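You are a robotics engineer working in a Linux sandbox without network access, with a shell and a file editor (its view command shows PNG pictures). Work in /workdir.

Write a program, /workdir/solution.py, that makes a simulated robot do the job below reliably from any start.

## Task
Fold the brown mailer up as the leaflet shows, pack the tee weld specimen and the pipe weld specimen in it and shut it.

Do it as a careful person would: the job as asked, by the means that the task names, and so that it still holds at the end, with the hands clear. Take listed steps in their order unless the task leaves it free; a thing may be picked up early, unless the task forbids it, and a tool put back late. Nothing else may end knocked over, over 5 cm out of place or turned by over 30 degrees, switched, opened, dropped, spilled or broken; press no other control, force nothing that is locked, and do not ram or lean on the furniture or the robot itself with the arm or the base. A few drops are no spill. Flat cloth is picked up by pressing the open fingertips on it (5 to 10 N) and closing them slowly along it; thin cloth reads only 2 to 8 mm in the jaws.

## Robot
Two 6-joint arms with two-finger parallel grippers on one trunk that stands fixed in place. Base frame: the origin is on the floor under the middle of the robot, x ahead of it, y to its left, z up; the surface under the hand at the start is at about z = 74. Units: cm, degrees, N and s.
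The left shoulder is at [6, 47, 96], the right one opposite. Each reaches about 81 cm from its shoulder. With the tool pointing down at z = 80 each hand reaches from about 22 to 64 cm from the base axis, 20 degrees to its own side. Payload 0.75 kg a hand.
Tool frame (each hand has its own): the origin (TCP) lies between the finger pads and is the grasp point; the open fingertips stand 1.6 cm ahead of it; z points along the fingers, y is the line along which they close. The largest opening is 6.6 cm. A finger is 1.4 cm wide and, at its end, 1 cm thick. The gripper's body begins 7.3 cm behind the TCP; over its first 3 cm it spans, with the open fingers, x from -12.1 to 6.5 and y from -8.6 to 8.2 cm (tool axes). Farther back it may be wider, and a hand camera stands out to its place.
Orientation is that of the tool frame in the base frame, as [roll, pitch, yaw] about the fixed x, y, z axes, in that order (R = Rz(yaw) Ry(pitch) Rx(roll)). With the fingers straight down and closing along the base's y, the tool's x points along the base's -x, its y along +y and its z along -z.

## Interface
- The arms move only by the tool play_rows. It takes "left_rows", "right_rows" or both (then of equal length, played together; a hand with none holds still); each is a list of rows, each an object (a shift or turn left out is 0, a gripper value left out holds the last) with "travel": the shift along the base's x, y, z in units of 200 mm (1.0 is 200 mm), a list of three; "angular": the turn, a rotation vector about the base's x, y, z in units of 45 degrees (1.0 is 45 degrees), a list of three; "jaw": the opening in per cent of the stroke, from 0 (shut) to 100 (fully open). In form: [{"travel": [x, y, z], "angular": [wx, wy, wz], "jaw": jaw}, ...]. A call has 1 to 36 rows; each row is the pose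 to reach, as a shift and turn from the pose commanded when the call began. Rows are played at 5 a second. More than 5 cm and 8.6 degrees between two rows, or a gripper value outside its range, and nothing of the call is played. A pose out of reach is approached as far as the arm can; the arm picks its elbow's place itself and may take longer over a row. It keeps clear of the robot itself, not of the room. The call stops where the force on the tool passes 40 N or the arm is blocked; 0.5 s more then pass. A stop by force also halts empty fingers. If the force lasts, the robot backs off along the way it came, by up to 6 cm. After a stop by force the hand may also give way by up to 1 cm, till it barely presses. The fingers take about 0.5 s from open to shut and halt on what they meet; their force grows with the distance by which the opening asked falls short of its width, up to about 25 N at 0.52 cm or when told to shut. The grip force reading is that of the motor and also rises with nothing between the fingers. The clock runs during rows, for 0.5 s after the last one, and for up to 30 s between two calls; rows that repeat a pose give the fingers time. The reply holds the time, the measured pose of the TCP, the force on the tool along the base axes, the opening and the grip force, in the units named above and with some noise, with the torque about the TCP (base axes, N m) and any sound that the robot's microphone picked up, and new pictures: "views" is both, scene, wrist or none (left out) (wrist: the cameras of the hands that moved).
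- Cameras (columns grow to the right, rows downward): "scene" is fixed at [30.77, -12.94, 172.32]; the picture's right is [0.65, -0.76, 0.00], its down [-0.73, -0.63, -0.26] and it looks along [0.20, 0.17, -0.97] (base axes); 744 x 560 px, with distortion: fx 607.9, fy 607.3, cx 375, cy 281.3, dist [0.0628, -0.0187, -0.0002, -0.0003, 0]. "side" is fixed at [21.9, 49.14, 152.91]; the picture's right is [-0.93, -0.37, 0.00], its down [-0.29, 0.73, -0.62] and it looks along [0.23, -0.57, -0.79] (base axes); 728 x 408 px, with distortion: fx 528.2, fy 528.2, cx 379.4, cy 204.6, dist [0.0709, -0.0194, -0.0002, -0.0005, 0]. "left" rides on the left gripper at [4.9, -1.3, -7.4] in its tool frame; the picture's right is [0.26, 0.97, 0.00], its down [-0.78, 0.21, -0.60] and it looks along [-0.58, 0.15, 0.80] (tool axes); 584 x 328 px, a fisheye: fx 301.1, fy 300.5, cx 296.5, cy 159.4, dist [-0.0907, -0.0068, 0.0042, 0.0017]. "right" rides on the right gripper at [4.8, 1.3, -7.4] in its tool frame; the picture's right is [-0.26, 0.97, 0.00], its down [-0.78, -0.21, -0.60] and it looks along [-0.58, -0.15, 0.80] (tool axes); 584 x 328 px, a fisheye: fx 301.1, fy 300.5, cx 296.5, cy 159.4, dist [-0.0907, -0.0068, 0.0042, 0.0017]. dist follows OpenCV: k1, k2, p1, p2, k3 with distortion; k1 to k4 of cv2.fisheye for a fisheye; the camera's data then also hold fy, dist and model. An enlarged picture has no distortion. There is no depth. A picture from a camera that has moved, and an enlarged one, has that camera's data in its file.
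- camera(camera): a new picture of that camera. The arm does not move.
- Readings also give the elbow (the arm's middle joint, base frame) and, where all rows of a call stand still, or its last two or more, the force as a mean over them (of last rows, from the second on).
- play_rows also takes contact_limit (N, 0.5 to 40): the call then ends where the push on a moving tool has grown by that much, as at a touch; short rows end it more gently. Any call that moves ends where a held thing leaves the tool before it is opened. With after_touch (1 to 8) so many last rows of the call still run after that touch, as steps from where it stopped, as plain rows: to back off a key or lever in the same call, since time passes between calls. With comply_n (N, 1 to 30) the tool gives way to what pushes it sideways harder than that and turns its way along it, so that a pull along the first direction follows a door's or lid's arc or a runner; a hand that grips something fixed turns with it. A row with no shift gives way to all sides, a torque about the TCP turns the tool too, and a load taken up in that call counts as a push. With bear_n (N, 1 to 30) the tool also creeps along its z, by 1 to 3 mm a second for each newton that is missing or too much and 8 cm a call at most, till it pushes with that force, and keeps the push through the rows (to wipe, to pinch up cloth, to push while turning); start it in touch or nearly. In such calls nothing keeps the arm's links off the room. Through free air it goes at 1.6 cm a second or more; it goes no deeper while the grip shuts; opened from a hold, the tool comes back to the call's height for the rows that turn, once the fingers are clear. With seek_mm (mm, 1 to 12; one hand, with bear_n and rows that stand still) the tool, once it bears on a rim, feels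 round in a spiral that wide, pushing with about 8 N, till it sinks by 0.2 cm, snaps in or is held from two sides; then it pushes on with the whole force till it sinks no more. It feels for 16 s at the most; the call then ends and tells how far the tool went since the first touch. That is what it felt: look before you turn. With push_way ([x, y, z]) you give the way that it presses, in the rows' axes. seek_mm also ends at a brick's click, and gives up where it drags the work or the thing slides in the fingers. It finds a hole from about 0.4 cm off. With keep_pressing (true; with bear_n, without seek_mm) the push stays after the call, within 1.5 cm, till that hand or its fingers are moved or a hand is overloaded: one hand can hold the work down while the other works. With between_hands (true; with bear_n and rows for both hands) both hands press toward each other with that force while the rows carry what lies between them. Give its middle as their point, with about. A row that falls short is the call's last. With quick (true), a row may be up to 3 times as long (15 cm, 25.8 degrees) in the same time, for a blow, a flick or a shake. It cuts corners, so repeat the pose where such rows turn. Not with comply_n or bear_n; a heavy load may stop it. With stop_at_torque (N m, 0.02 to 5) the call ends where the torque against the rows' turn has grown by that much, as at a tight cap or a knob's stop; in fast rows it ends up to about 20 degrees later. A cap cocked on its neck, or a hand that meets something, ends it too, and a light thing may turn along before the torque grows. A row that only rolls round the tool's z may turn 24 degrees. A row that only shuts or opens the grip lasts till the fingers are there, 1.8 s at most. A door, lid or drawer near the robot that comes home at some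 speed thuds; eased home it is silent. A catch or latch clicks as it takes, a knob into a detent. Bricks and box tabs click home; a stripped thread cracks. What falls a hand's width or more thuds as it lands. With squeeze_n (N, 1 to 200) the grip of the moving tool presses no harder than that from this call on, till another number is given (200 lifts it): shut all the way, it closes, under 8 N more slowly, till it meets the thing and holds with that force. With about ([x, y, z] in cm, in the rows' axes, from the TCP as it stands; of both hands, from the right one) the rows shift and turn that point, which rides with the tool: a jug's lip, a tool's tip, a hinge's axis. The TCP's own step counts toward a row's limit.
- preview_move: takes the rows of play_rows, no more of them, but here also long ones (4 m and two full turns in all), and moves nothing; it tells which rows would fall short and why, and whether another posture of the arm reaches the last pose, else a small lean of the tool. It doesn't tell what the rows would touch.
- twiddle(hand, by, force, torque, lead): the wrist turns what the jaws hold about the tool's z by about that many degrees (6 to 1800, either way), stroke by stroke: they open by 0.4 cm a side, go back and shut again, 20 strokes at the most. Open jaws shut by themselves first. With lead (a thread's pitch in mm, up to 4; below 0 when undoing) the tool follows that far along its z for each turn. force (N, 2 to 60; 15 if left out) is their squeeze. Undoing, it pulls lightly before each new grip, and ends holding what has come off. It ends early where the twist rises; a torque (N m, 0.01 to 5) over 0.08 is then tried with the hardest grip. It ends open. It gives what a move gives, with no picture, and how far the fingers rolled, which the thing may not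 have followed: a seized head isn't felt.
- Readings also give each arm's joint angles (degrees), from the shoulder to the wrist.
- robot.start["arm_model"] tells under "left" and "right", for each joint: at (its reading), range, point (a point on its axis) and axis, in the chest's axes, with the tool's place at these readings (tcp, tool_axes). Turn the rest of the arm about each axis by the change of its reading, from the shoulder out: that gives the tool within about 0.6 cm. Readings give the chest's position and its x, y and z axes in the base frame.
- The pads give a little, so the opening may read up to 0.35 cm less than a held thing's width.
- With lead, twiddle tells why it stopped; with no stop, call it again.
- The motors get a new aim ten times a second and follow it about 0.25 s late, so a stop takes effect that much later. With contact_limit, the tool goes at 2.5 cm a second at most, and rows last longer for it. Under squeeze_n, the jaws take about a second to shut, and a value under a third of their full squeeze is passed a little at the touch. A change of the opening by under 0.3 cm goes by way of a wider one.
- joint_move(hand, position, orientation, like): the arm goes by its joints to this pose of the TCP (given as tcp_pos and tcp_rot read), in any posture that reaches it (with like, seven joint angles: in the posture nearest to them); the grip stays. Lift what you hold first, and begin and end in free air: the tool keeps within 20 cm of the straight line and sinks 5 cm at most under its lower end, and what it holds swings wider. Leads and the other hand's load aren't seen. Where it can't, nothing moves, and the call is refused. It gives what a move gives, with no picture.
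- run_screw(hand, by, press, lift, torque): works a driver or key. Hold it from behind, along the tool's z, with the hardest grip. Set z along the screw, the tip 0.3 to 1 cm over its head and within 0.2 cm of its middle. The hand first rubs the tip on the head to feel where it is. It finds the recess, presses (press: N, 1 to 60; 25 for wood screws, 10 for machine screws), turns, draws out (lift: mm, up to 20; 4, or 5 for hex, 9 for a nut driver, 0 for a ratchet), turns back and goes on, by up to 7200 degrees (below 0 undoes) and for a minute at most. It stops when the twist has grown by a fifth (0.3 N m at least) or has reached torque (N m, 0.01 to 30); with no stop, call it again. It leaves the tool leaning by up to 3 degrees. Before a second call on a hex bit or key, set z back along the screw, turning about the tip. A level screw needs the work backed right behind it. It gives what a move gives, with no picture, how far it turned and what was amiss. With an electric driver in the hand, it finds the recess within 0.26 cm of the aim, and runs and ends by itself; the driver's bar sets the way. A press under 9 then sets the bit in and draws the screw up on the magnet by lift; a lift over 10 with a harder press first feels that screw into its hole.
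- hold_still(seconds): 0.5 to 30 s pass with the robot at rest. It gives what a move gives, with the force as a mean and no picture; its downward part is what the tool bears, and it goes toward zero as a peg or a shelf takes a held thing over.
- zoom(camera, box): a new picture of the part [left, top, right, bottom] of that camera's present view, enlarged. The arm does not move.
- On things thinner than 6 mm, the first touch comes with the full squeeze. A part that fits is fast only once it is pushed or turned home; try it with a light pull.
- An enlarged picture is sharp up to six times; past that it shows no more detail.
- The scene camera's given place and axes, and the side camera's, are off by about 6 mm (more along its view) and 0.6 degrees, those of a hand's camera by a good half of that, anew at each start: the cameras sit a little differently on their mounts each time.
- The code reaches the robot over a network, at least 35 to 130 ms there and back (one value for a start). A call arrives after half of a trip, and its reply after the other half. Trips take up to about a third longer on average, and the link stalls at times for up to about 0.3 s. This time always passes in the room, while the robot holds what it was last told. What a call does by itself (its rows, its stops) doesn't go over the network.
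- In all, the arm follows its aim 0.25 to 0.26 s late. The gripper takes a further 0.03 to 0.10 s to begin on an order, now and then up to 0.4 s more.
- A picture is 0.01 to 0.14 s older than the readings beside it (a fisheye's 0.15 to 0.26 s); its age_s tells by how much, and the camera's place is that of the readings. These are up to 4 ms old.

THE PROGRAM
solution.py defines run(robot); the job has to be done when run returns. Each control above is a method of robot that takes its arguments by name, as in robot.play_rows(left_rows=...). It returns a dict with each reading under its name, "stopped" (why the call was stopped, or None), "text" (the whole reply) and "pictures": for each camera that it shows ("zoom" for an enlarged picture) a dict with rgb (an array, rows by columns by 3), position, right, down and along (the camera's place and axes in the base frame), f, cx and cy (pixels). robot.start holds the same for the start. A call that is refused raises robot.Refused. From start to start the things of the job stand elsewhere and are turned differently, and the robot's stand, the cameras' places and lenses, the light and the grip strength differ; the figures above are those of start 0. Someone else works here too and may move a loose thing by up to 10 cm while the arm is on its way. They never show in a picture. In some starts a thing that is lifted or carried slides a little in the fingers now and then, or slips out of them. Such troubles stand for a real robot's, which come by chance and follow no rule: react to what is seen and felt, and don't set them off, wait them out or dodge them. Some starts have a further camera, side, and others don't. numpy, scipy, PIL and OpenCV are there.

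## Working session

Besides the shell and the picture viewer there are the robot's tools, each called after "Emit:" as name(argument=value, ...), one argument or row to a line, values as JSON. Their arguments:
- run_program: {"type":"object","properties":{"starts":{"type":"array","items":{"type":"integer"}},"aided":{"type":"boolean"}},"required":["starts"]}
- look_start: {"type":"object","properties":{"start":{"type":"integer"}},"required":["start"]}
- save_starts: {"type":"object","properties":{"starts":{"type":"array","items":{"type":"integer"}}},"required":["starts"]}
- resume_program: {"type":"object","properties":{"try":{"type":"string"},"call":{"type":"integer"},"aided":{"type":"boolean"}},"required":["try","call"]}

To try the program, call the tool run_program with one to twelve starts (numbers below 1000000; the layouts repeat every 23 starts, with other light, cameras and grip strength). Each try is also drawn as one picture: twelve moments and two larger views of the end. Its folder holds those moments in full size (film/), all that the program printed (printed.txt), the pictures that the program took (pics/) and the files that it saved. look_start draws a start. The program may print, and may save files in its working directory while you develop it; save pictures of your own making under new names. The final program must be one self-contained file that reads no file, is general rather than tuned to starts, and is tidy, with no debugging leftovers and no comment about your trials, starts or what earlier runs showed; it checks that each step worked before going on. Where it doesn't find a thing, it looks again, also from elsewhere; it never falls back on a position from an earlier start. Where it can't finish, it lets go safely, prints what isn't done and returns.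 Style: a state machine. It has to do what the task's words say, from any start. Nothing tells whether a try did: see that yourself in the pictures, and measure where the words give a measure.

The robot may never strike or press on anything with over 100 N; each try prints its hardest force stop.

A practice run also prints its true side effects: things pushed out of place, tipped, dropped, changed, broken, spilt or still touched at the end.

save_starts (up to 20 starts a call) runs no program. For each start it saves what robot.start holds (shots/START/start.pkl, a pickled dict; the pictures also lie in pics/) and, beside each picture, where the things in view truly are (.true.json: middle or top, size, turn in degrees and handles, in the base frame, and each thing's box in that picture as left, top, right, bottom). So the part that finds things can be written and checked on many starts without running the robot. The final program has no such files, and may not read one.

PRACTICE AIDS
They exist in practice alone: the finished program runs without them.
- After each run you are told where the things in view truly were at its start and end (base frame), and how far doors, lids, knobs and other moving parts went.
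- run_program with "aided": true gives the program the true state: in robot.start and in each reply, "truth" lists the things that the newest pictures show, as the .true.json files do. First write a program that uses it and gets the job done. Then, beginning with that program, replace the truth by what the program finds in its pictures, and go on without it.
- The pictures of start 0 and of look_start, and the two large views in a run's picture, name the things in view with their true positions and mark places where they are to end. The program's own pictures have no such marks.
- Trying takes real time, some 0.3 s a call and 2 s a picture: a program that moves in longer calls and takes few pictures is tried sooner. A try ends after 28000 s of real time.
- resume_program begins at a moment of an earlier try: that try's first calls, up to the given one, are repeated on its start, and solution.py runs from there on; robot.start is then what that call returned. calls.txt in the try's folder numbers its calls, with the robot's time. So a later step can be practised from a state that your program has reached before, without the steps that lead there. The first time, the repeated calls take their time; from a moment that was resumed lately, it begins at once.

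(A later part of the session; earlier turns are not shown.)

```bash
cd /workdir; cat dev/task.py dev/task2.py
```

```text
# ---------------------------------------------------------------- the job

OPEN = STROKE
CALIBRATION = ((0, 0, 0, 27), (-45, 10, -50, 24), (-80, 25, -90, 22), (-165, 15, -70, 24), (-110, 0, 0, 22),
               (70, 15, -70, 24), (0, 35, -90, 22), (0, 20, -10, 20), (20, 0, 0, 18), (-30, 40, -120, 20))


def clearance(R, jaw):
    """How far the lowest corner of the fingers lies under their middle."""
    return abs(R[2, 1]) * (1.0 + jaw / 2) + abs(R[2, 0]) * 0.7


def against(point, normal, R, jaw=0.0):
    """The pose in which the fingers' end touches a face at a point."""
    n = np.abs(normal @ R)
    return point + normal * (0.7 * n[0] + (1.0 + jaw / 2) * n[1] + CARD / 2), R, jaw


def span(a, b, step=8):
    return np.linspace(a, b, 1 + max(1, int(np.ceil(abs(b - a) / step))))[1:]


def sided(s, *names):
    return [name + ('R' if s > 0 else 'L') for name in names]


class Job(Body):
    """Places and azimuths are given in the box frame for the right side; s = -1 mirrors them."""

    def __init__(self, robot):
        super().__init__(robot)
        self.box = None

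    def hand(self, s):
        return self.right if s > 0 else self.left

    def at(self, s, x, y, z):
        return self.box.world(s * x, y, z)

    def facing(self, s, spin, tilt=0.0, toward=0.0):
        return self.box.R @ (tool(spin, tilt, toward) if s > 0 else tool(180 - spin, tilt, 180 - toward))

    def park_pose(self, arm):
        return vec(30, 38 * arm.side, 92), tool(0), OPEN

    def on(self, name, s, x, y, **angles):
        """A point of a panel, given on the flat blank, and the normal of the panel's outer face."""
        R, t = placements({**self.box.angles, **angles})[name]
        return self.box.world(R @ vec(s * x, y, 0) + t), -self.box.R @ R[:, 2]

    def bent(self, name, most):
        """Notes where a crease is expected to spring back to."""
        self.box.angles[name] = 0.56 * (most - 10)

    # ------------------------------------------------------------ moving through free air

    def obstacles(self, arm):
        places = placements(self.box.angles)
        card = self.box.world(np.concatenate([FACES[name] @ R.T + t for name, (R, t) in places.items()]))
        other = self.hand(arm.side)
        return np.r_[card[card[:, 2] > TABLE + 1], gripper_points(*other.aim, other.jaw)]

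    def route(self, arm, goal):
        """Stops through free air to a pose: straight if there is room, else by a detour on the hand's own side."""
        s, points, (tip, R), found = -arm.side, self.obstacles(arm), arm.aim, []
        goal = tuple(old if new is None else new for new, old in zip((*goal, None, None), (tip, R, arm.jaw)))
        need = min(1.5, room_around(tip, R, arm.jaw, points) - 0.3, room_around(*goal, points) - 0.3)
        detours = [[]]
        for aside in (self.at(s, 24, -4, 14), self.at(s, 31, -2, 16), self.at(s, 36, 6, 18)):
            back, over = (tip - 8 * R[:, 2],), (goal[0] - 8 * goal[1][:, 2], goal[1])
            detours += [[(aside,)], [(aside, goal[1])], [(aside,), (aside, goal[1])], [back, (aside, goal[1]), over],
                        [back, (aside,), (aside, goal[1]), over]]
        for detour in detours:
            try:
                stops = self.plan({arm: detour + [goal]})[arm]
            except Trouble:
                continue
            found.append((min(room_around(*stop[:3], points) for stop in stops), stops))
            if found[-1][0] >= need:
                break
        if not found:
            raise Trouble('the %s hand cannot reach %s' % (arm.name, np.round(goal[0], 1)))
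        return max(found, key=lambda way: way[0])[1]

    def travel(self, goals, **options):
        """goals: arm -> pose."""
        self.follow({arm: self.route(arm, goal) for arm, goal in goals.items()}, **options)

    # ------------------------------------------------------------ finding and calibrating

    def survey(self):
        for arm in self.arms.values():
            self.jump(arm, *self.park_pose(arm)[:2])
        self.box, share = find_blank(colours(View(self.picture('scene'))))
        if share < 0.4:
            raise Trouble('the flat mailer was not found')

    def calibrate(self):
        shots = []
        for arm in (self.left, self.right):
            s, count = arm.side, 0
            for spin, tilt, toward, height in CALIBRATION:
                R = tool(spin * s, tilt, toward * s)
                sight = R @ unit((-0.58, 0.15 * s, 0.8))
                tip = self.box.world(-4 * s, 3, 0) - sight * height / max(-sight[2], 0.6) - R @ vec(4.9, 0, -9)
                tip[0], tip[2] = np.clip(tip[0], 28, 42), max(tip[2], TABLE + 8)
                while arm.solve(tip, R, HOME, 5) is None and tip[1] * s < 40:
                    tip[1] += 2 * s
                self.go(arm, (tip, R))
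                self.wait(0.7)
                shot = Shot(arm, self.picture(arm.name))
                if shot.measure(self.box, search=True):
                    shots.append(shot)
                    count += 1
            self.go(arm, self.park_pose(arm))
            if count < 6:
                raise Trouble('the %s hand saw too little of the mailer' % arm.name)
        fit_arms([self.left, self.right], [(self.box, shots)])

    # ------------------------------------------------------------ touching

    def press(self, spots, depth=0.65, level=CARD):
        """Sets hands down on the card or the table. spots: arm -> (point on the table, R, jaw)."""
        def pose(arm, height):
            point, R, jaw = spots[arm]
            give = 1.3 * min(height, 0) * R[:, 2] * (1, 1, 0)
            return point + give + (level + clearance(R, jaw) + height) * Z, R, jaw
        self.move({arm: [pose(arm, 3), pose(arm, 0.8)] for arm in spots})
        self.settle(*spots)
        self.move({arm: [pose(arm, -depth)] for arm in spots}, speed=2.5, hold=1)
        return {arm: arm.pose()[0][2] - pose(arm, 0)[0][2] for arm in spots}

    def rise(self, *arms, by=4.0):
        self.move({arm: [(arm.aim[0] + by * Z, None, None)] for arm in arms}, speed=8)

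    def drag(self, goal, grips):
        """Slides the mailer to goal with both hands pressing on it. grips: arm -> (x, y) in the box frame."""
        start = self.box
        turn = wrap(goal.yaw - start.yaw)
        stages = [Box(start.x + f * (goal.x - start.x), start.y + f * (goal.y - start.y), start.yaw + f * turn)
                  for f in np.linspace(0, 1, 2 + int(abs(turn) / 8))]
        paths = {}
        for arm, spot in grips.items():
            for tilt in (0, 12, 24, 36, None):
                if tilt is None:
                    raise Trouble('the %s hand cannot follow the mailer' % arm.name)
                R = tool(0, tilt, -55 * arm.side)
                path = [(b.world(*spot, 0), R, 0.0) for b in stages]
                if all(arm.solve(p, R, HOME, 8) is not None for p, _, _ in path):
                    break
            paths[arm] = path
        self.move({arm: [(path[0][0] + 10 * Z, *path[0][1:])] for arm, path in paths.items()})
        felt = self.press({arm: path[0] for arm, path in paths.items()})
        self.note('drag pressed', felt.values())
        self.move({arm: [(vec(p[0], p[1], arm.aim[0][2]), R, jaw) for p, R, jaw in path[1:]]
                   for arm, path in paths.items()}, speed=5, hold=2)
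        self.note('dragged')
        self.box = Box(goal.x, goal.y, goal.yaw, start.angles)
        self.rise(*grips, by=10)

    def peel(self, arm, holder, hinge, out, width, R, to, preload=1.5):
        """Raises a flap that lies flat: a finger presses on its edge and takes it along by friction."""
        felt = self.press({arm: (hinge + (width + 1.45) * out, R, 0.0)}, depth=0.5, level=0)[arm]
        ground = np.clip(felt, -0.3, 0.3) + clearance(R, 0)
        self.note('peel touched', felt)
        edge = hinge + (width + 1.0 - preload) * out
        self.move({arm: [(vec(*edge[:2], arm.aim[0][2]), None, None)], holder: [(holder.aim[0] + 0.5 * out, None, None)]}, speed=5)
        self.note('peel pushed')
        for k in range(2):
            self.creep(arm, 0.5 * Z, 6)
            self.note('creep')
        for a in span(8, to, 15):
            height = width * sind(min(a, 58))
            inward = np.interp(a, (30, 75), (preload, 0.2))
            self.go(arm, (hinge + (width * cosd(a) + 1.0 - inward) * out + (height + ground) * Z,), speed=5)
            self.note('peel', a)

    # ------------------------------------------------------------ steps

    def square_up(self):
        goal = Box(min(self.box.x, 34.0), 0, -90)
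        self.drag(goal, {self.left: (-14, 0), self.right: (14, 0)})
        self.look()

    def lift_wing(self):
        hold = self.facing(1, 135, 25, 45)
        R = self.facing(1, 90, 21, 72)
        self.move({self.left: [(self.at(1, -6, 16.7, 6), hold, 0)], self.right: [(self.at(1, 15, 16.7, 6), R, 0)]})
        self.note('holder', self.press({self.left: (self.at(1, -6, 16.7, 0), hold, 0)}).values())
        self.peel(self.right, self.left, self.at(1, WING_X, 16.7, 0), self.box.R @ X, 4.94, R, 88)
        self.wait(4)
        self.go(self.right, (self.at(1, 14, 16.7, 5.0),), (self.at(1, 14, 16.7, 9),), speed=8)
        self.rise(self.left)
        self.box.angles['wingR'] = 46
        self.look()

    def wing_grip(self, back, wing, lead=0.0, play=0.0, out=0.0):
        """Fingers astride the right wing's edge; they are steeper than the wing by lead."""
        edge = self.on('wingR', 1, 13.15, 17.0, back=back, lid=0, wingR=wing)[0]
        R = self.box.R @ placements({'back': back, 'wingR': wing + lead})['wingR'][0]
        across = 2.1 * sind(lead) / cosd(lead)
        return edge + R @ vec(out - 2.1, 0, across / 2), R @ np.array([-Y, Z, -X]).T, across + 2 * play

    def lift_lid(self, most=86):
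        hold, spot = self.facing(-1, 70, 35, 100), self.at(-1, 3, 1, 0)
        wing = self.box.angles['wingR']
        lead = max(54 - wing, 0)
        start = self.wing_grip(0, wing, lead, 1.2, 4.5)
        self.move({self.left: [(spot + 8 * Z, hold, 0)], self.right: [(start[0] + 5 * Z, *start[1:]), start]})
        self.note('holder', self.press({self.left: (spot, hold, 0)}).values())
        self.settle(self.right)
        self.go(self.right, self.wing_grip(0, wing, lead, 1.2), self.wing_grip(0, wing, lead, 0.3), speed=5)
        self.go(self.right, *[self.wing_grip(0, wing + a, lead - a, 0.3) for a in span(0, lead)],
                self.wing_grip(0, wing + lead), speed=2, hold=2, squeeze_n=12)
        self.note('wing gripped')
        for a, b in ((0, 15), (15, 40), (40, 65), (65, most)):
            self.go(self.right, *[self.wing_grip(c, np.interp(c, (8, 70), (wing + lead, -16))) for c in span(a, b, 5)], speed=12)
            self.box.angles.update(back=b, wingR=np.interp(b, (8, 70), (wing + lead, -16)))
            self.note('lid', b)
        self.wait(8)
        self.go(self.right, *[self.wing_grip(c, -3) for c in span(most, 54)], speed=12)
        self.box.angles.update(back=50, wingR=0)
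        self.go(self.right, self.wing_grip(53, -3, 0, 1.3), self.wing_grip(53, -3, 0, 1.3, 6), speed=12, squeeze_n=200)
        self.note('let go')
        self.rise(self.left, by=8)
        self.look()

    def tip_up(self):
        """Presses the raised lid down, which tips the floor and the front wall up into the air."""
        R, back = self.facing(-1, 0, 22, 135), self.box.angles['back']

        def pose(angle, off=0.0):
            point, normal = self.on('lid', -1, 4.0, HALF_Y + 10.0, back=angle, lid=0)
            return against(point - off * normal, -normal, R)
        self.go(self.left, (pose(back)[0] + 5 * Z, R, 0), pose(back, 1.5))
        self.go(self.left, *[pose(a) for a in span(back, 2)], speed=6)
        self.box.angles['back'] = 0
        self.note('tipped')
        return back - 4

    def front_grip(self, wall, floor=0.0, lead=0.0, play=0.0, out=0.0):
        """Fingers astride the front wall's edge. Wall and floor are slopes; the fingers are steeper by lead."""
        hinge = vec(4.6, HALF_Y - 2 * HALF_Y * cosd(floor), 2 * HALF_Y * sind(floor) + 0.4)
        edge = hinge + WALL * vec(0, -cosd(wall), sind(wall))
        up, normal = vec(0, -cosd(wall + lead), sind(wall + lead)), vec(0, sind(wall + lead), cosd(wall + lead))
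        along = -up * cosd(8) - X * sind(8)
        across = 3.3 * sind(lead) / cosd(lead)
        return (self.box.world(edge + (out - 3.3) * up + across / 2 * normal),
                self.box.R @ np.array([np.cross(along, normal), -normal, along]).T, min(across + 2 * play, OPEN))

    def raise_front(self, most=110):
        slope = self.tip_up()
        lead = max(72 - slope, 0)
        self.go(self.right, self.front_grip(slope, slope, lead, 3, 12), self.front_grip(slope, slope, lead, 3, 5))
        self.settle(self.right)
        self.go(self.right, self.front_grip(slope, slope, lead, 3), self.front_grip(slope, slope, lead, 0.2), speed=6)
        self.go(self.right, *[self.front_grip(slope + a, slope, lead - a) for a in span(0, lead, 5)], speed=4, hold=2)
        self.note('gripped')
        self.go(self.left, (self.left.aim[0] + 14 * Z,), self.look_pose(-1))
        self.box = Box(*self.work, -90, {**self.box.angles, 'back': slope + 4})
        self.go(self.right, self.front_grip(slope + lead, slope), speed=6)
        self.go(self.right, *[self.front_grip(np.interp(f, (0, slope), (85, slope + lead)), f) for f in span(slope, 0, 5)], speed=10)
        self.box.angles['front'] = 85
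        self.go(self.right, *[self.front_grip(a) for a in span(85, most)], speed=10)
        self.box.angles['front'] = most
        self.wait(5)
        self.note('front', most)
        self.go(self.right, *[self.front_grip(a) for a in span(most, 80)], self.front_grip(60, 0, 20, 3), speed=10, hold=2)
        self.box.angles['front'] = 62
        self.rise(self.right, by=8)
        self.look()

    work = (36.5, 0)

    def hold_flap(self, s):
        """Presses a side flap on the table with open fingers."""
        arm, R, spot = self.hand(s), self.facing(s, 0, 18, 180), self.at(s, 17.8, 0, 0)
        self.go(arm, (spot + 12 * Z, R, OPEN))
        self.note('holder', self.press({arm: (spot, R, OPEN)}, depth=0.8).values())

    def sweep(self, arm, name, pose, a, b, speed=8):
        """Leads a hand along pose(angle) while a crease goes from a to b."""
        self.go(arm, *[pose(c) for c in span(a, b)], speed=speed)
        self.box.angles[name] = b
        self.note(name, b)

    def set_front(self, most=158):
        R = self.facing(1, 105, 20, 172)

        def pose(front, off=0.0):
            point, normal = self.on('front', 1, 3.2, -HALF_Y - np.interp(front, (90, 125), (4.9, 4.4)), front=front)
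            if front < 90:
                point, normal = point - cosd(front) * (self.box.R @ Y), -self.box.R @ Y
            return against(point + off * normal, normal, R)
        now = self.box.angles['front']
        start = pose(now, 1.3)
        self.go(self.right, (start[0] + 9 * Z, R, 0), start)
        for a, b in ((now, 90), (90, 125), (125, 140), (140, most)):
            self.sweep(self.right, 'front', pose, a, b)
        self.wait(10)
        self.note('held')
        self.sweep(self.right, 'front', pose, most, 70, 12)
        self.box.angles['front'] = 88
        self.rise(self.right, by=8)
        self.note('let go')

    def set_back(self, most=158):
        def pose(back, r=16.8, off=0.0):
            R = self.facing(1, 190, 58, np.interp(r, (12, 16.8), (216, np.interp(back, (45, 100), (178, 195)))))
            point, normal = self.on('back', 1, 6.2, HALF_Y + r, back=back)
            return against(point + off * normal, normal, R)
        now = self.box.angles['back']
        start = pose(now, off=2.5)
        outside = start[0] + self.box.R @ vec(8, 0, 0)
        self.go(self.right, (self.at(1, 20, -4, 16), start[1], 0), (outside,), start)
        self.sweep(self.right, 'back', pose, now, 100)
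        self.sweep(self.right, 'back', pose, 100, 128)
        for a, b in ((16.8, 12), (12, 8), (8, 4.5)):
            self.go(self.right, *[pose(128, r) for r in span(a, b, 1)], speed=8)
            self.note('slid', b)
        for a, b in ((128, 140), (140, most)):
            self.sweep(self.right, 'back', lambda c: pose(c, 4.5), a, b)
        self.wait(10)
        self.note('held')
        self.sweep(self.right, 'back', lambda c: pose(c, 4.5), most, 89, 10)
        self.box.angles['back'] = 88
        self.go(self.right, (self.right.aim[0] + self.box.R @ vec(11, 2, 2),), (self.at(1, 21, 0, 10),))
        self.note('let go')

    def unhold(self, s):
        self.rise(self.hand(s), by=12)
        self.look()
```

```bash
cd /workdir; cat dev/task3.py dev/task4.py dev/dj.py dev/dbg.py dev/mk.py dev/items.py dev/room.py
```

```text
    def leaning(self, lean, R):
        """Tool axes turned so that the fingers point toward the lid by lean."""
        return rot(self.box.R @ X, lean) @ R

    def wall_grip(self, s, x, lean, jaw=0.0, height=3.0, roll=0.0):
        """Fingers astride the front wall; roll tips the mailer about the floor's edge on this hand's side."""
        point = self.on('front', s, x, -HALF_Y - 2.2, front=90 - (min(lean, 5) if jaw else lean))[0] + (height - 2.2) * Z
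        edge, turn = self.at(s, HALF_X, 0, 0), rot(self.box.R @ Y, s * roll)
        return edge + turn @ (point - edge), turn @ self.leaning(lean, self.facing(s, 0, 15, 180)), jaw

    def hold_wall(self, s, x):
        """Grips the front wall from above, at x toward the hand's own side."""
        arm = self.hand(s)
        self.go(arm, self.wall_grip(s, x, 25, 4, 14), self.wall_grip(s, x, 17, 4, 7.5))
        self.settle(arm)
        self.go(arm, self.wall_grip(s, x, 9, 4, 4.5), self.wall_grip(s, x, 4, 2), self.wall_grip(s, x, 4, 0.6), speed=6)
        self.go(arm, self.wall_grip(s, x, 4), speed=2, hold=3)
        self.box.angles['front'] = 86
        self.note('wall held')

    def leave_wall(self, s, x):
        self.go(self.hand(s), self.wall_grip(s, x, 4, 2.5), self.wall_grip(s, x, 10, 4, 4.5), self.wall_grip(s, x, 17, 4, 7.5),
                self.wall_grip(s, x, 25, 4, 14), speed=10)
        self.note('wall left')

    def fold_ear(self, s, wall, most=156, dwell=6):
        name, way = ('fear', -1) if wall == 'front' else ('bear', 1)
        name += 'R' if s > 0 else 'L'
        arm = self.hand(s)

        def pose(ear, off=0.0):
            last = vec(170, 60, 180) if way < 0 else vec(160, 60, 162)
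            first = vec(150, 56, 180) if way < 0 else vec(150, 56, 188)
            R = self.facing(s, *first + (last - first) * np.clip(ear / 90, 0, 1))
            radius = np.interp(ear, (0, 90, 120), (4.1, 3.1, 2.8))
            point, normal = self.on(name, s, EAR_X + radius, way * (HALF_Y + 2.3), **{name: ear, wall: 86})
            return against(point + off * normal, normal, R)
        now = self.box.angles[name]
        start = pose(now, 1.4)
        outside = start[0] + self.box.R @ vec(5 * s, 0, 1)
        self.go(arm, (outside + self.box.R @ vec(3 * s, 0, 4), start[1], 0), (outside,), start)
        for a, b in ((now, 45), (45, 90), (90, 125), (125, most)):
            self.sweep(arm, name, pose, a, b)
        self.wait(dwell)
        self.note('held')
        self.sweep(arm, name, pose, most, 115, 10)
        self.sweep(arm, name, pose, 115, 75, 10)
        self.box.angles[name] = 85
        self.go(arm, (self.at(s, 20, 0, 8),))
        self.note('let go')

    def straighten_back(self, s):
        """Pushes the back wall upright from behind."""
        arm, start = self.hand(s), self.back_stop(s, 1.0)
        self.travel({arm: (start[0] + self.box.R @ vec(7 * s, 0, 1), start[1], 0)})
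        self.go(arm, start)
        self.box.angles['back'] = 95
        self.go(arm, self.back_stop(s), speed=4, hold=8)
        self.note('straightened')
        self.box.angles['back'] = 87
        self.go(arm, self.back_stop(s, 0.8), (start[0] + self.box.R @ vec(8 * s, 0, 1),), speed=12)
        self.note('left it')

    def under_side(self, s, angle):
        outer, top, inner = sided(s, 'outer', 'top', 'inner')
        tilt = np.interp(angle, (20, 90), (55, 24))
        R = self.facing(s, np.interp(tilt, (24, 35, 45, 55), (265, 220, 175, 160)), tilt, 180)
        point, normal = self.on(inner, s, np.interp(angle, (35, 90), (20.1, 19.1)), -2, **{outer: angle, top: 0, inner: 0})
        return against(point + 1.5 * sind(max(35 - angle, 0)) * normal, normal, R)

    def over_side(self, s, angle):
        outer, top, inner = sided(s, 'outer', 'top', 'inner')
        tilt = np.interp(angle, (0, 90, 165), (24, 14, 0))
        R = self.leaning(np.interp(angle, (0, 60), (0, 8)), self.facing(s, np.interp(angle, (0, 30), (265, 270)), tilt, 180))
        along = np.interp(angle, (0, 60, 135, 148, 180), (19.1, 19.0, 20.5, 20.5, 19.5))
        point, normal = self.on(inner, s, along, -2, **{outer: 90, top: angle / 2, inner: angle / 2})
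        n = np.abs(normal @ R)
        finger = point + normal * (0.7 * n[0] + 0.5 * n[1] + CARD / 2)
        out = R[:, 1] * np.sign(R[:, 1] @ self.box.R @ X * s)
        room = HALF_X + np.interp(angle, (75, 120, 160, 180), (1.6, 0.5, 0.4, 0.1)) - s * self.box.local(finger)[0]
        jaw = np.clip(room / cosd(tilt) - 0.5, 0, OPEN * min(angle / 50, 1))
        return finger + out * (0.5 + jaw / 2), R, jaw

    def raise_side(self, s, to=90):
        arm, holder, outer = self.hand(s), self.hand(-s), sided(s, 'outer')[0]
        now = max(self.box.angles[outer] - 8, 14)
        start = self.under_side(s, now)
        self.travel({arm: (start[0] + self.box.R @ vec(4 * s, 0, 0.3), start[1], 0)})
        if now == 14:
            self.go(holder, *[self.wall_grip(-s, 5.5, 4, roll=a) for a in (5, 10)], speed=8)
            self.note('lifted')
        self.go(arm, start, speed=8)
        if now == 14:
            self.go(holder, *[self.wall_grip(-s, 5.5, 4, roll=a) for a in (5, 0)], speed=6)
            self.note('lowered')
        self.sweep(arm, outer, lambda a: self.under_side(s, a), now, 60)
        self.sweep(arm, outer, lambda a: self.under_side(s, a), 60, to)

    def lower_side(self, s):
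        arm, outer = self.hand(s), sided(s, 'outer')[0]
        self.sweep(arm, outer, lambda a: self.under_side(s, a), self.box.angles[outer], 36, 14)
        self.box.angles[outer] = 45
        self.go(arm, (arm.aim[0] + self.box.R @ vec(4 * s, 0, 0),))
        self.note('side left')

    def roll_side(self, s):
        arm, holder = self.hand(s), self.hand(-s)
        top, inner, fear, bear = sided(s, 'top', 'inner', 'fear', 'bear')
        self.go(holder, self.wall_grip(-s, 5.5, 1), speed=6)
        self.box.angles.update({fear: 90, bear: 90})
        for a, b in ((0, 85), (85, 148), (148, 168), (168, 180)):
            self.go(arm, *[self.over_side(s, c) for c in span(a, b, 4)], speed=6)
            self.box.angles.update({top: b / 2, inner: b / 2})
            self.note('roll', b)
        self.go(arm, (None, None, 0), speed=4, hold=2, squeeze_n=7)
        self.note('pinched')
        self.go(arm, (arm.aim[0] - 1.2 * Z,), speed=2, hold=2)
        self.note('seated')
        self.go(arm, (None, None, 0), hold=6, squeeze_n=200)
        self.note('squeezed')
        self.go(arm, (None, None, 2.5), (arm.aim[0] - 8 * arm.aim[1][:, 2],), speed=8)
        self.note('let go')
        self.travel({arm: self.look_pose(s)})

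    def pick(self, arm, item):
        """Takes a specimen off the table; returns the tool's tilt and the width that is held."""
        points, ways = self.obstacles(arm), []
        for tilt in (16, 0, -16, 32, -32, 42):
            for point, spin, width in item.grips():
                R = tool(spin, tilt, spin + 180)
                tip = point + (0.3 + clearance(R, 0)) * Z + 0.4 * R[:, 2] * (1, 1, 0)
                qs = [arm.solve(tip + h * Z, R, HOME, 6) for h in (0, 9)]
                if all(q is not None and q[4] > 20 for q in qs):
                    room = min(room_around(tip + h * Z, R, OPEN, points) for h in (0, 4.5, 9))
                    ways.append((40 * min(room, 2) - abs(tilt - 16) - 0.1 * abs(qs[0][5] + 120), tip, R, tilt, width))
        if not ways:
            raise Trouble('the %s is out of reach' % item.name)
        _, tip, R, tilt, width = max(ways, key=lambda way: way[0])
        self.travel({arm: (tip + 9 * Z, R, OPEN)})
        self.go(arm, (tip + 3 * Z,), speed=10)
        self.note('above')
        self.settle(arm)
        self.note('settled')
        self.go(arm, (tip,), speed=6)
        self.go(arm, (None, None, 0), speed=8, hold=3, squeeze_n=200)
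        self.note('gripped', item.name, tilt, width)
        self.go(arm, (tip + 9 * Z,), speed=8, carrying=True)
        self.note('lifted')
        return tilt, width

    def pack(self, s, item):
        arm = self.hand(s)
        tilt, width = self.pick(arm, item)
        R = self.box.R @ tool(270, 16, 90)
        tip = self.at(s, 3.2, 0.2, CARD + 0.35 + clearance(R, 0) + 2.3 * sind(abs(16 - tilt)))
        self.travel({arm: (tip + self.box.R @ vec(0, -1.5, 8.3), R)}, carrying=True)
        self.settle(arm)
        self.go(arm, (tip + self.box.R @ vec(0, -0.5, 3),), (tip,), speed=6, carrying=True)
        self.note('down')
        self.go(arm, (None, None, width + 1.0), speed=4, hold=2)
        self.go(arm, (tip + self.box.R @ vec(0, -2, 9),), speed=10)
        self.note('packed')
        self.travel({arm: self.look_pose(s)})

    def lid_grip(self, s, jaw=0.0, up=0.0, x=3.0):
        """Fingers astride the upright lid, from above."""
        return self.on('lid', s, x, 18.6 + up)[0], self.leaning(3 + up, self.facing(s, 0, 8 + 2 * up, 180)), jaw

    def hold_lid(self, s):
        arm = self.hand(s)
        self.travel({arm: self.lid_grip(s, OPEN, 3.5, 19)})
        self.go(arm, self.lid_grip(s, OPEN, 3.5), speed=12)
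        self.settle(arm)
        self.go(arm, self.lid_grip(s, OPEN, 0.5), speed=8)
        self.box.angles['lid'] = 93 - self.box.angles['back']
        self.go(arm, self.lid_grip(s, 0.8), speed=6)
        self.go(arm, self.lid_grip(s), speed=2, hold=3)
        self.note('lid held')

    def leave_lid(self, s):
        self.go(self.hand(s), self.lid_grip(s, 5), self.lid_grip(s, 5, 3.5), self.lid_grip(s, 5, 3.5, 19), speed=12)

    def fold_wing(self, s, most=162, dwell=6):
        name, arm = 'wingR' if s > 0 else 'wingL', self.hand(s)

        def pose(wing, off=0.0):
            R = self.facing(s, 150, 62, np.interp(wing, (0, 90), (188, 162)))
            point, normal = self.on(name, s, WING_X + np.interp(wing, (0, 90, 120), (4.3, 3.4, 3.1)), 17.0, **{name: wing})
            return against(point + off * normal, normal, R)
        now = self.box.angles[name]
        start = pose(now, 1.4)
        self.travel({arm: (start[0] + self.box.R @ vec(5 * s, 0, 0), start[1], 0)})
        self.go(arm, start)
        for a, b in ((now, 45), (45, 90), (90, 125), (125, most)):
            self.sweep(arm, name, pose, a, b)
        self.wait(dwell)
        self.note('held')
        self.sweep(arm, name, pose, most, 80, 10)
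        self.box.angles[name] = 92
        self.go(arm, (self.at(s, 20, 0, 14),))
        self.note('let go')

    def back_stop(self, s, off=0.0):
        point, normal = self.on('back', s, 7.3, HALF_Y + 4.1)
        return against(point + off * normal, normal, self.facing(s, 188, 65, 207))

    def on_tuck(self, lid, tuck, off=0.0):
        slope = lid + tuck + self.box.angles['back'] - 90
        radius = 3.3 + 0.7 * cosd(slope - 102) if slope > 102 else np.interp(slope, (0, 102), (4.3, 4.0))
        point, normal = self.on('tuck', 1, np.interp(slope, (0, 50), (1.0, -3.5)), 21.0 + radius, lid=lid, tuck=tuck)
        return against(point + off * normal, normal, self.facing(1, 90, np.interp(slope, (0, 50), (30, 12)), 90))

    def shut(self):
        arm, holder = self.right, self.left
        stop = self.back_stop(-1, 1.0)
        start = self.on_tuck(self.box.angles['lid'], self.box.angles['tuck'], 2.5)
        self.travel({holder: (stop[0] + self.box.R @ vec(-7, 0, 2), stop[1], 0), arm: (start[0] + self.box.R @ vec(0, -0.5, 3), start[1], 0)})
        self.go(holder, stop)
        self.settle(holder, arm)
        self.move({holder: [self.back_stop(-1, 0)], arm: [start]}, speed=6)
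        self.note('backed')
        way = [(self.box.angles['lid'], self.box.angles['tuck']), (20, 3), (50, 8), (86, 12), (84, 42), (75, 68), (65, 86), (55, 104),
               (53, 120), (61, 118), (68, 113)]
        for a, b in zip(way, way[1:]):
            a, b = vec(*a), vec(*b)
            self.go(arm, *[self.on_tuck(*c) for c in np.linspace(a, b, 2 + int(np.abs(b - a).max() / 7))[1:]], speed=7)
            self.box.angles.update(lid=b[0], tuck=b[1])
            self.note('tuck', b)
        self.go(arm, (arm.aim[0] + self.box.R @ vec(0, -3.0, 0.3),), speed=4)
        self.box.angles.update(lid=68, tuck=95)
        self.note('tuck let go')

        def on_lid(lid, off=0.0):
            point, normal = self.on('lid', 1, -1.5, 19.5, lid=lid)
            return against(point + off * normal, normal, arm.aim[1])
        self.go(arm, (arm.aim[0] + 7 * Z,), on_lid(60, 1.5), speed=12)
        self.sweep(arm, 'lid', on_lid, 60, 80, 4)
        self.sweep(arm, 'lid', on_lid, 80, 183 - self.box.angles['back'], 3)
        self.wait(10)
        self.note('held shut')
        self.rise(arm, by=8)
        self.go(holder, self.back_stop(-1, 1.0), (stop[0] + self.box.R @ vec(-10, 0, 6),))
        self.note('shut')


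import os
TAG = ['']; LATEST = {}
class DevJob(Job):
    nlook = 0
    def note(self, *a):
        a = [list(np.round(list(x), 2)) if hasattr(x, '__iter__') and not isinstance(x, str) else round(x, 2) if isinstance(x, float) else x for x in a]
        o = ' '.join(str(x).replace('np.float64', '') for x in a) + ' t%.0f #%d ' % (self.reply['clock'], self.robot.n)
        for arm in self.arms.values():
            if arm.pose()[0][2] < 100 and abs(self.box.local(arm.pose()[0])[0]) < 26 and self.moved.get(arm.name, True) :
                o += '%s%s e%s F%s g%.1f ' % (arm.name[0], self.box.local(arm.pose()[0]), arm.error() @ self.box.R, np.round(vec(*self.reply[arm.name + '_ft_force']) @ self.box.R).astype(int), arm.gap)
        self.moved = dict(left=False, right=False)
        log(o + '| ' + tstr(self.reply) + ''.join(' %s%s' % (k, v) for k, v in truth(self.reply).items() if k in ('tee', 'pipe') and 'pack' in TAG[0]))
    moved = {}
    def play(self, steps, **k):
        for a in steps: self.moved[a.name] = True
        if 'MOCK' in globals() and self.box: MOCK.boxes[MOCK.n + 1] = self.box.copy()
        return super().play(steps, **k)
    def true_box(self, reply):
        t = LATEST
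        if 'MOCK' in globals(): MOCK.box = self.box.copy(); return
        g = self.gauge
        p = g[0] @ vec(*t['box'][:3]) + g[1]
        self.box.x, self.box.y, self.box.yaw = p[0], p[1], t['box'][3] + g[2]
        for k in NAMES:
            if k in t: self.box.angles[k] = t[k]
    def calibrate(self):
        super().calibrate()
        t = truth(self.seen)['box']; d = self.box.yaw - t[3]; D = rot(Z, d)
        self.gauge = (D, self.box.origin - D @ vec(t[0], t[1], 74), d)
        log('cal', [(a.offset, a.mount) for a in self.arms.values()], self.box.origin, self.box.yaw, t)
    def look_pose(self, s):
        return self.at(s, 22, -4.5, 19), self.facing(s, 160, 25, 160), OPEN
    def look(self):
        if 'MOCK' in globals(): MOCK.box = self.box.copy()
        self.travel({self.hand(s): self.look_pose(s) for s in (1, -1)})
        self.wait(0.7)
        rec = dict(expect=self.box.copy().__dict__, views=[], truth={})
        for arm in self.arms.values():
            sh = Shot(arm, self.picture(arm.name)); sh.view.light = sh.view.brown = None
            rec['views'].append(sh.view.__dict__); rec['truth'].update(truth(self.seen)); self.true_box(self.seen)
        v = View(self.robot.start['pictures']['scene']) if 'scene' in self.robot.start['pictures'] else self.scene0
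        self.scene0 = v
        c = v.project(self.box.world(0, 3, 4)); r = 30 * v.f[0] / np.linalg.norm(self.box.origin - v.position)
        z = self.robot.zoom(camera='scene', box=[int(max(0, c[0] - r)), int(max(0, c[1] - r)), int(min(v.w, c[0] + r)), int(min(v.h, c[1] + r))])
        rec['views'].append(View(z['pictures']['zoom']).__dict__); rec['truth'].update(truth(z)); self.true_box(z)
        rec['box'] = self.box.copy().__dict__; rec['latest'] = dict(LATEST)
        pickle.dump(rec, open('look%03d.pkl' % self.robot.n, 'wb'))
        log('LOOK #%d' % self.robot.n, rec['truth'].get('box'), ' '.join('%s=%.0f' % (k, v) for k, v in self.box.angles.items() if abs(v) > 1.5))
    def peek(self):
        if 'MOCK' in globals(): return
        self.true_box(self.robot.camera(camera='scene')); log('PEEK', LATEST['box'], ' '.join('%s=%.0f' % (k, v) for k, v in self.box.angles.items() if abs(v) > 1.5))
    def item(self, name):
        t = truth(self.robot.start)[name] if 'MOCK' in globals() else LATEST[name]; g = self.gauge; p = g[0] @ vec(*t[:3]) + g[1]
        return Item(name, p[0], p[1], t[3] + g[2])
    def sync(self):
        self.wait(); [self.recover(a) for a in self.arms.values()]
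    def setang(self, **k): self.box.angles.update(k)
    def save(self, name):
        d = {k: v for k, v in self.__dict__.items() if k not in ('robot', 'reply', 'seen', 'arms', 'left', 'right', 'box')}
        pickle.dump((self.robot.n, {k: (v.__dict__, 'View') if isinstance(v, View) else v for k, v in d.items()}, {h: a.__dict__ for h, a in self.arms.items()}, self.box and self.box.__dict__), open('state_%s.pkl' % name, 'wb'))
        log('== done', name, 'call', self.robot.n, 't', self.reply['clock'])

class Counter:
    def __init__(self, robot): self.r = robot; self.n = 0; self.start = robot.start; self.Refused = robot.Refused
    def __getattr__(self, k):
        def f(**a):
            out = getattr(self.r, k)(**a); self.n += 1; LATEST.update(truth(out))
            if out.get('stopped') or 'out of reach' in out.get('text', ''): log('!! #%d' % self.n, out.get('stopped'), [l for l in out['text'].split('\n') if 'reach' in l], '\n', {k: v for k, v in out.items() if 'force' in k or 'joint' in k or 'torque' in k})
            for l in out.get('text', '').split('\n'):
                if any(w in l.lower() for w in ('sound', 'click', 'thud', 'heard', 'microphone')): log('   sound #%d' % self.n, l[:150], [k for k in out if 'sound' in k])
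            return out
        return f

def run(robot):
    robot = Counter(robot)
    try:
        if RESUME:
            import base64, zlib
            n, d, arms, box = pickle.loads(zlib.decompress(base64.b64decode(RESUME)))
            job = DevJob.__new__(DevJob); job.robot = robot; robot.n = n; job.arms = {}
            for k, v in d.items():
                if isinstance(v, tuple) and len(v) == 2 and isinstance(v[1], str) and v[1] == 'View': o = View.__new__(View); o.__dict__ = v[0]; v = o
                setattr(job, k, v)
            for h in HANDS: job.arms[h] = Arm.__new__(Arm); job.arms[h].__dict__ = arms[h]
            job.left, job.right = job.arms['left'], job.arms['right']
            job.box = Box(0, 0, 0); job.box.__dict__ = box; job.reply = dict(clock=0)
            if 'MOCK' in globals():
                for h, a in job.arms.items(): MOCK.cmd[h] = a.order; MOCK.q[h] = a.q; MOCK.n = n; MOCK.jaw[h] = a.jaw; a.offset = a.offset * 0; a.aim_q = a.solve(*a.aim); MOCK.q[h] = a.aim_q; MOCK.cmd[h] = a.order = a.aim
        else:
            job = DevJob(robot)
        for step in STEPS:
            TAG[0] = step
            eval('job.' + step + ('' if '(' in step else '()')); job.save(step.replace('(', '_').replace(')', '').replace(',', '_'))
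    except Exception:
        log(traceback.format_exc()[-900:])


import pickle, traceback
np.set_printoptions(precision=2, suppress=True, linewidth=190)
LOG = open('log.txt', 'w')
_print = print
def log(*a):
    LOG.write(' '.join(str(x) for x in a) + '\n'); LOG.flush()
SHORT = {'front wall': 'front', 'back wall': 'back', 'lid': 'lid', 'tuck flap': 'tuck'}
for _n, _s in (('right', 'R'), ('left', 'L')):
    SHORT.update({_n + ' front ear': 'fear' + _s, _n + ' back ear': 'bear' + _s, _n + ' lid wing': 'wing' + _s,
                  _n + ' outer wall': 'outer' + _s, _n + ' wall top': 'top' + _s, _n + ' inner wall': 'inner' + _s})
def truth(reply):
    out = {}
    for t in reply.get('truth', []):
        n = t['name'].replace('brown mailer', '').strip()
        if t['name'] == 'brown mailer': out['box'] = (*t['centre'], t['yaw'], t['tilt'])
        elif n in SHORT and 'now' in t: out[SHORT[n]] = t['now']
        elif 'specimen' in n: out[n.split()[0]] = (*t['centre'], t['yaw'], t['tilt'])
    return out
def tstr(reply):
    t = truth(reply)
    return str(t.get('box')) + ' ' + ' '.join('%s=%.0f' % (k, t[k]) for k in NAMES if k in t and abs(t[k]) > 1.5)
"""mk.py [RUNDIR:STATE] step... -> solution.py (dev build)"""
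import sys,glob,pickle,base64,zlib,ast,os
os.chdir('/workdir'); a=sys.argv[1:]; res=''
if ':' in a[0]:
    r,st=a.pop(0).split(':'); d=sorted(glob.glob(f'runs/{r}*'))[0]; D=pickle.load(open(f'{d}/state_{st}.pkl','rb'))
    def strip(x):
        if isinstance(x,dict): return {k:(None if k in('rgb','light','brown') else strip(v)) for k,v in x.items()}
        if isinstance(x,tuple): return tuple(strip(v) for v in x)
        return x
    D=strip(D); res=base64.b64encode(zlib.compress(pickle.dumps(D))).decode(); print('resume',os.path.basename(d),'call',D[0])
parts=[p for p in 'geo arm see cali room fit items task task2 task3 task4 dbg dj'.split() if os.path.exists(f'dev/{p}.py')]
s=''.join(open(f'dev/{p}.py').read() for p in parts)+f'\nRESUME={res!r}\nSTEPS={a!r}\n'; ast.parse(s); open('solution.py','w').write(s)


# ---------------------------------------------------------------- the specimens

class Item:
    """A specimen on the table. The tee's bar lies along its yaw, and its stem points to the left of that."""

    def __init__(self, name, x, y, yaw=0.0):
        self.name, self.x, self.y, self.yaw = name, x, y, yaw

    @property
    def place(self):
        return vec(self.x, self.y, TABLE)

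    def grips(self):
        """Ways to grip it: (point on the table, azimuth of the gripper's overhang, width)."""
        if self.name == 'pipe':
            return [(self.place, spin, 4.2) for spin in range(0, 360, 15)]
        stem = self.place + 0.7 * rot(Z, self.yaw) @ Y
        return [(point, self.yaw + turn + half, width) for half in (0, 180)
                for point, turn, width in ((self.place, 0, 4.2), (stem, 90, 0.8))]


# ---------------------------------------------------------------- room to move in

def gripper_blocks(jaw):
    """The gripper as blocks in its own axes, from the tip: their middles and half sizes."""
    half = jaw / 2
    bounds = np.array([(-0.9, 0.9, half + 1.2, -3.2, 0), (-1.8, 1.8, half + 2.2, -6, -3.2), (-2.8, 2.8, half + 3.2, -8.9, -6),
                       (-2.8, 2.8, 8.6, -11.5, -8.9), (-3.6, 6.5, 2.6, -11.5, -8.9), (-12.1, 0, 2.4, -15, -8.9),
                       (-3.5, 3.5, 3.5, -24, -11.5)])
    low, high = np.c_[bounds[:, 0], -bounds[:, 2], bounds[:, 3]], bounds[:, [1, 2, 4]]
    return (low + high) / 2, (high - low) / 2


LATTICE = np.array([(x, y, z) for x in (-1, 0, 1) for y in np.linspace(-1, 1, 5) for z in (-1, 0, 1)])


def gripper_points(tip, R, jaw):
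    middles, halves = gripper_blocks(jaw)
    return tip + (middles[:, None] + halves[:, None] * LATTICE).reshape(-1, 3) @ R.T


def room_around(tip, R, jaw, points):
    """The gripper's distance from the points, from the robot's trunk and, but for its fingers, from the table."""
    middles, halves = gripper_blocks(jaw)
    own = gripper_points(tip, R, jaw)
    room = min(own[2 * len(LATTICE):, 2].min() - TABLE, np.maximum(own[:, 0] - 16, own[:, 2] - 83).min() - 1.5)
    local = (points - tip) @ R
    local = local[np.abs(local - (0, 0, -10)).max(1) < 20]
    return min(room, (np.abs(local[:, None] - middles) - halves).max(2).min(initial=9))


def face_points(outline, spacing=1.5):
    grid = np.mgrid[-21:22:spacing, -12:27:spacing, 0:1].reshape(3, -1).T
    return np.r_[grid[within(outline, grid)], edge_points(outline, 1.0)[0]]


FACES = {name: face_points(panel[3]) for name, panel in PANELS.items()}
```

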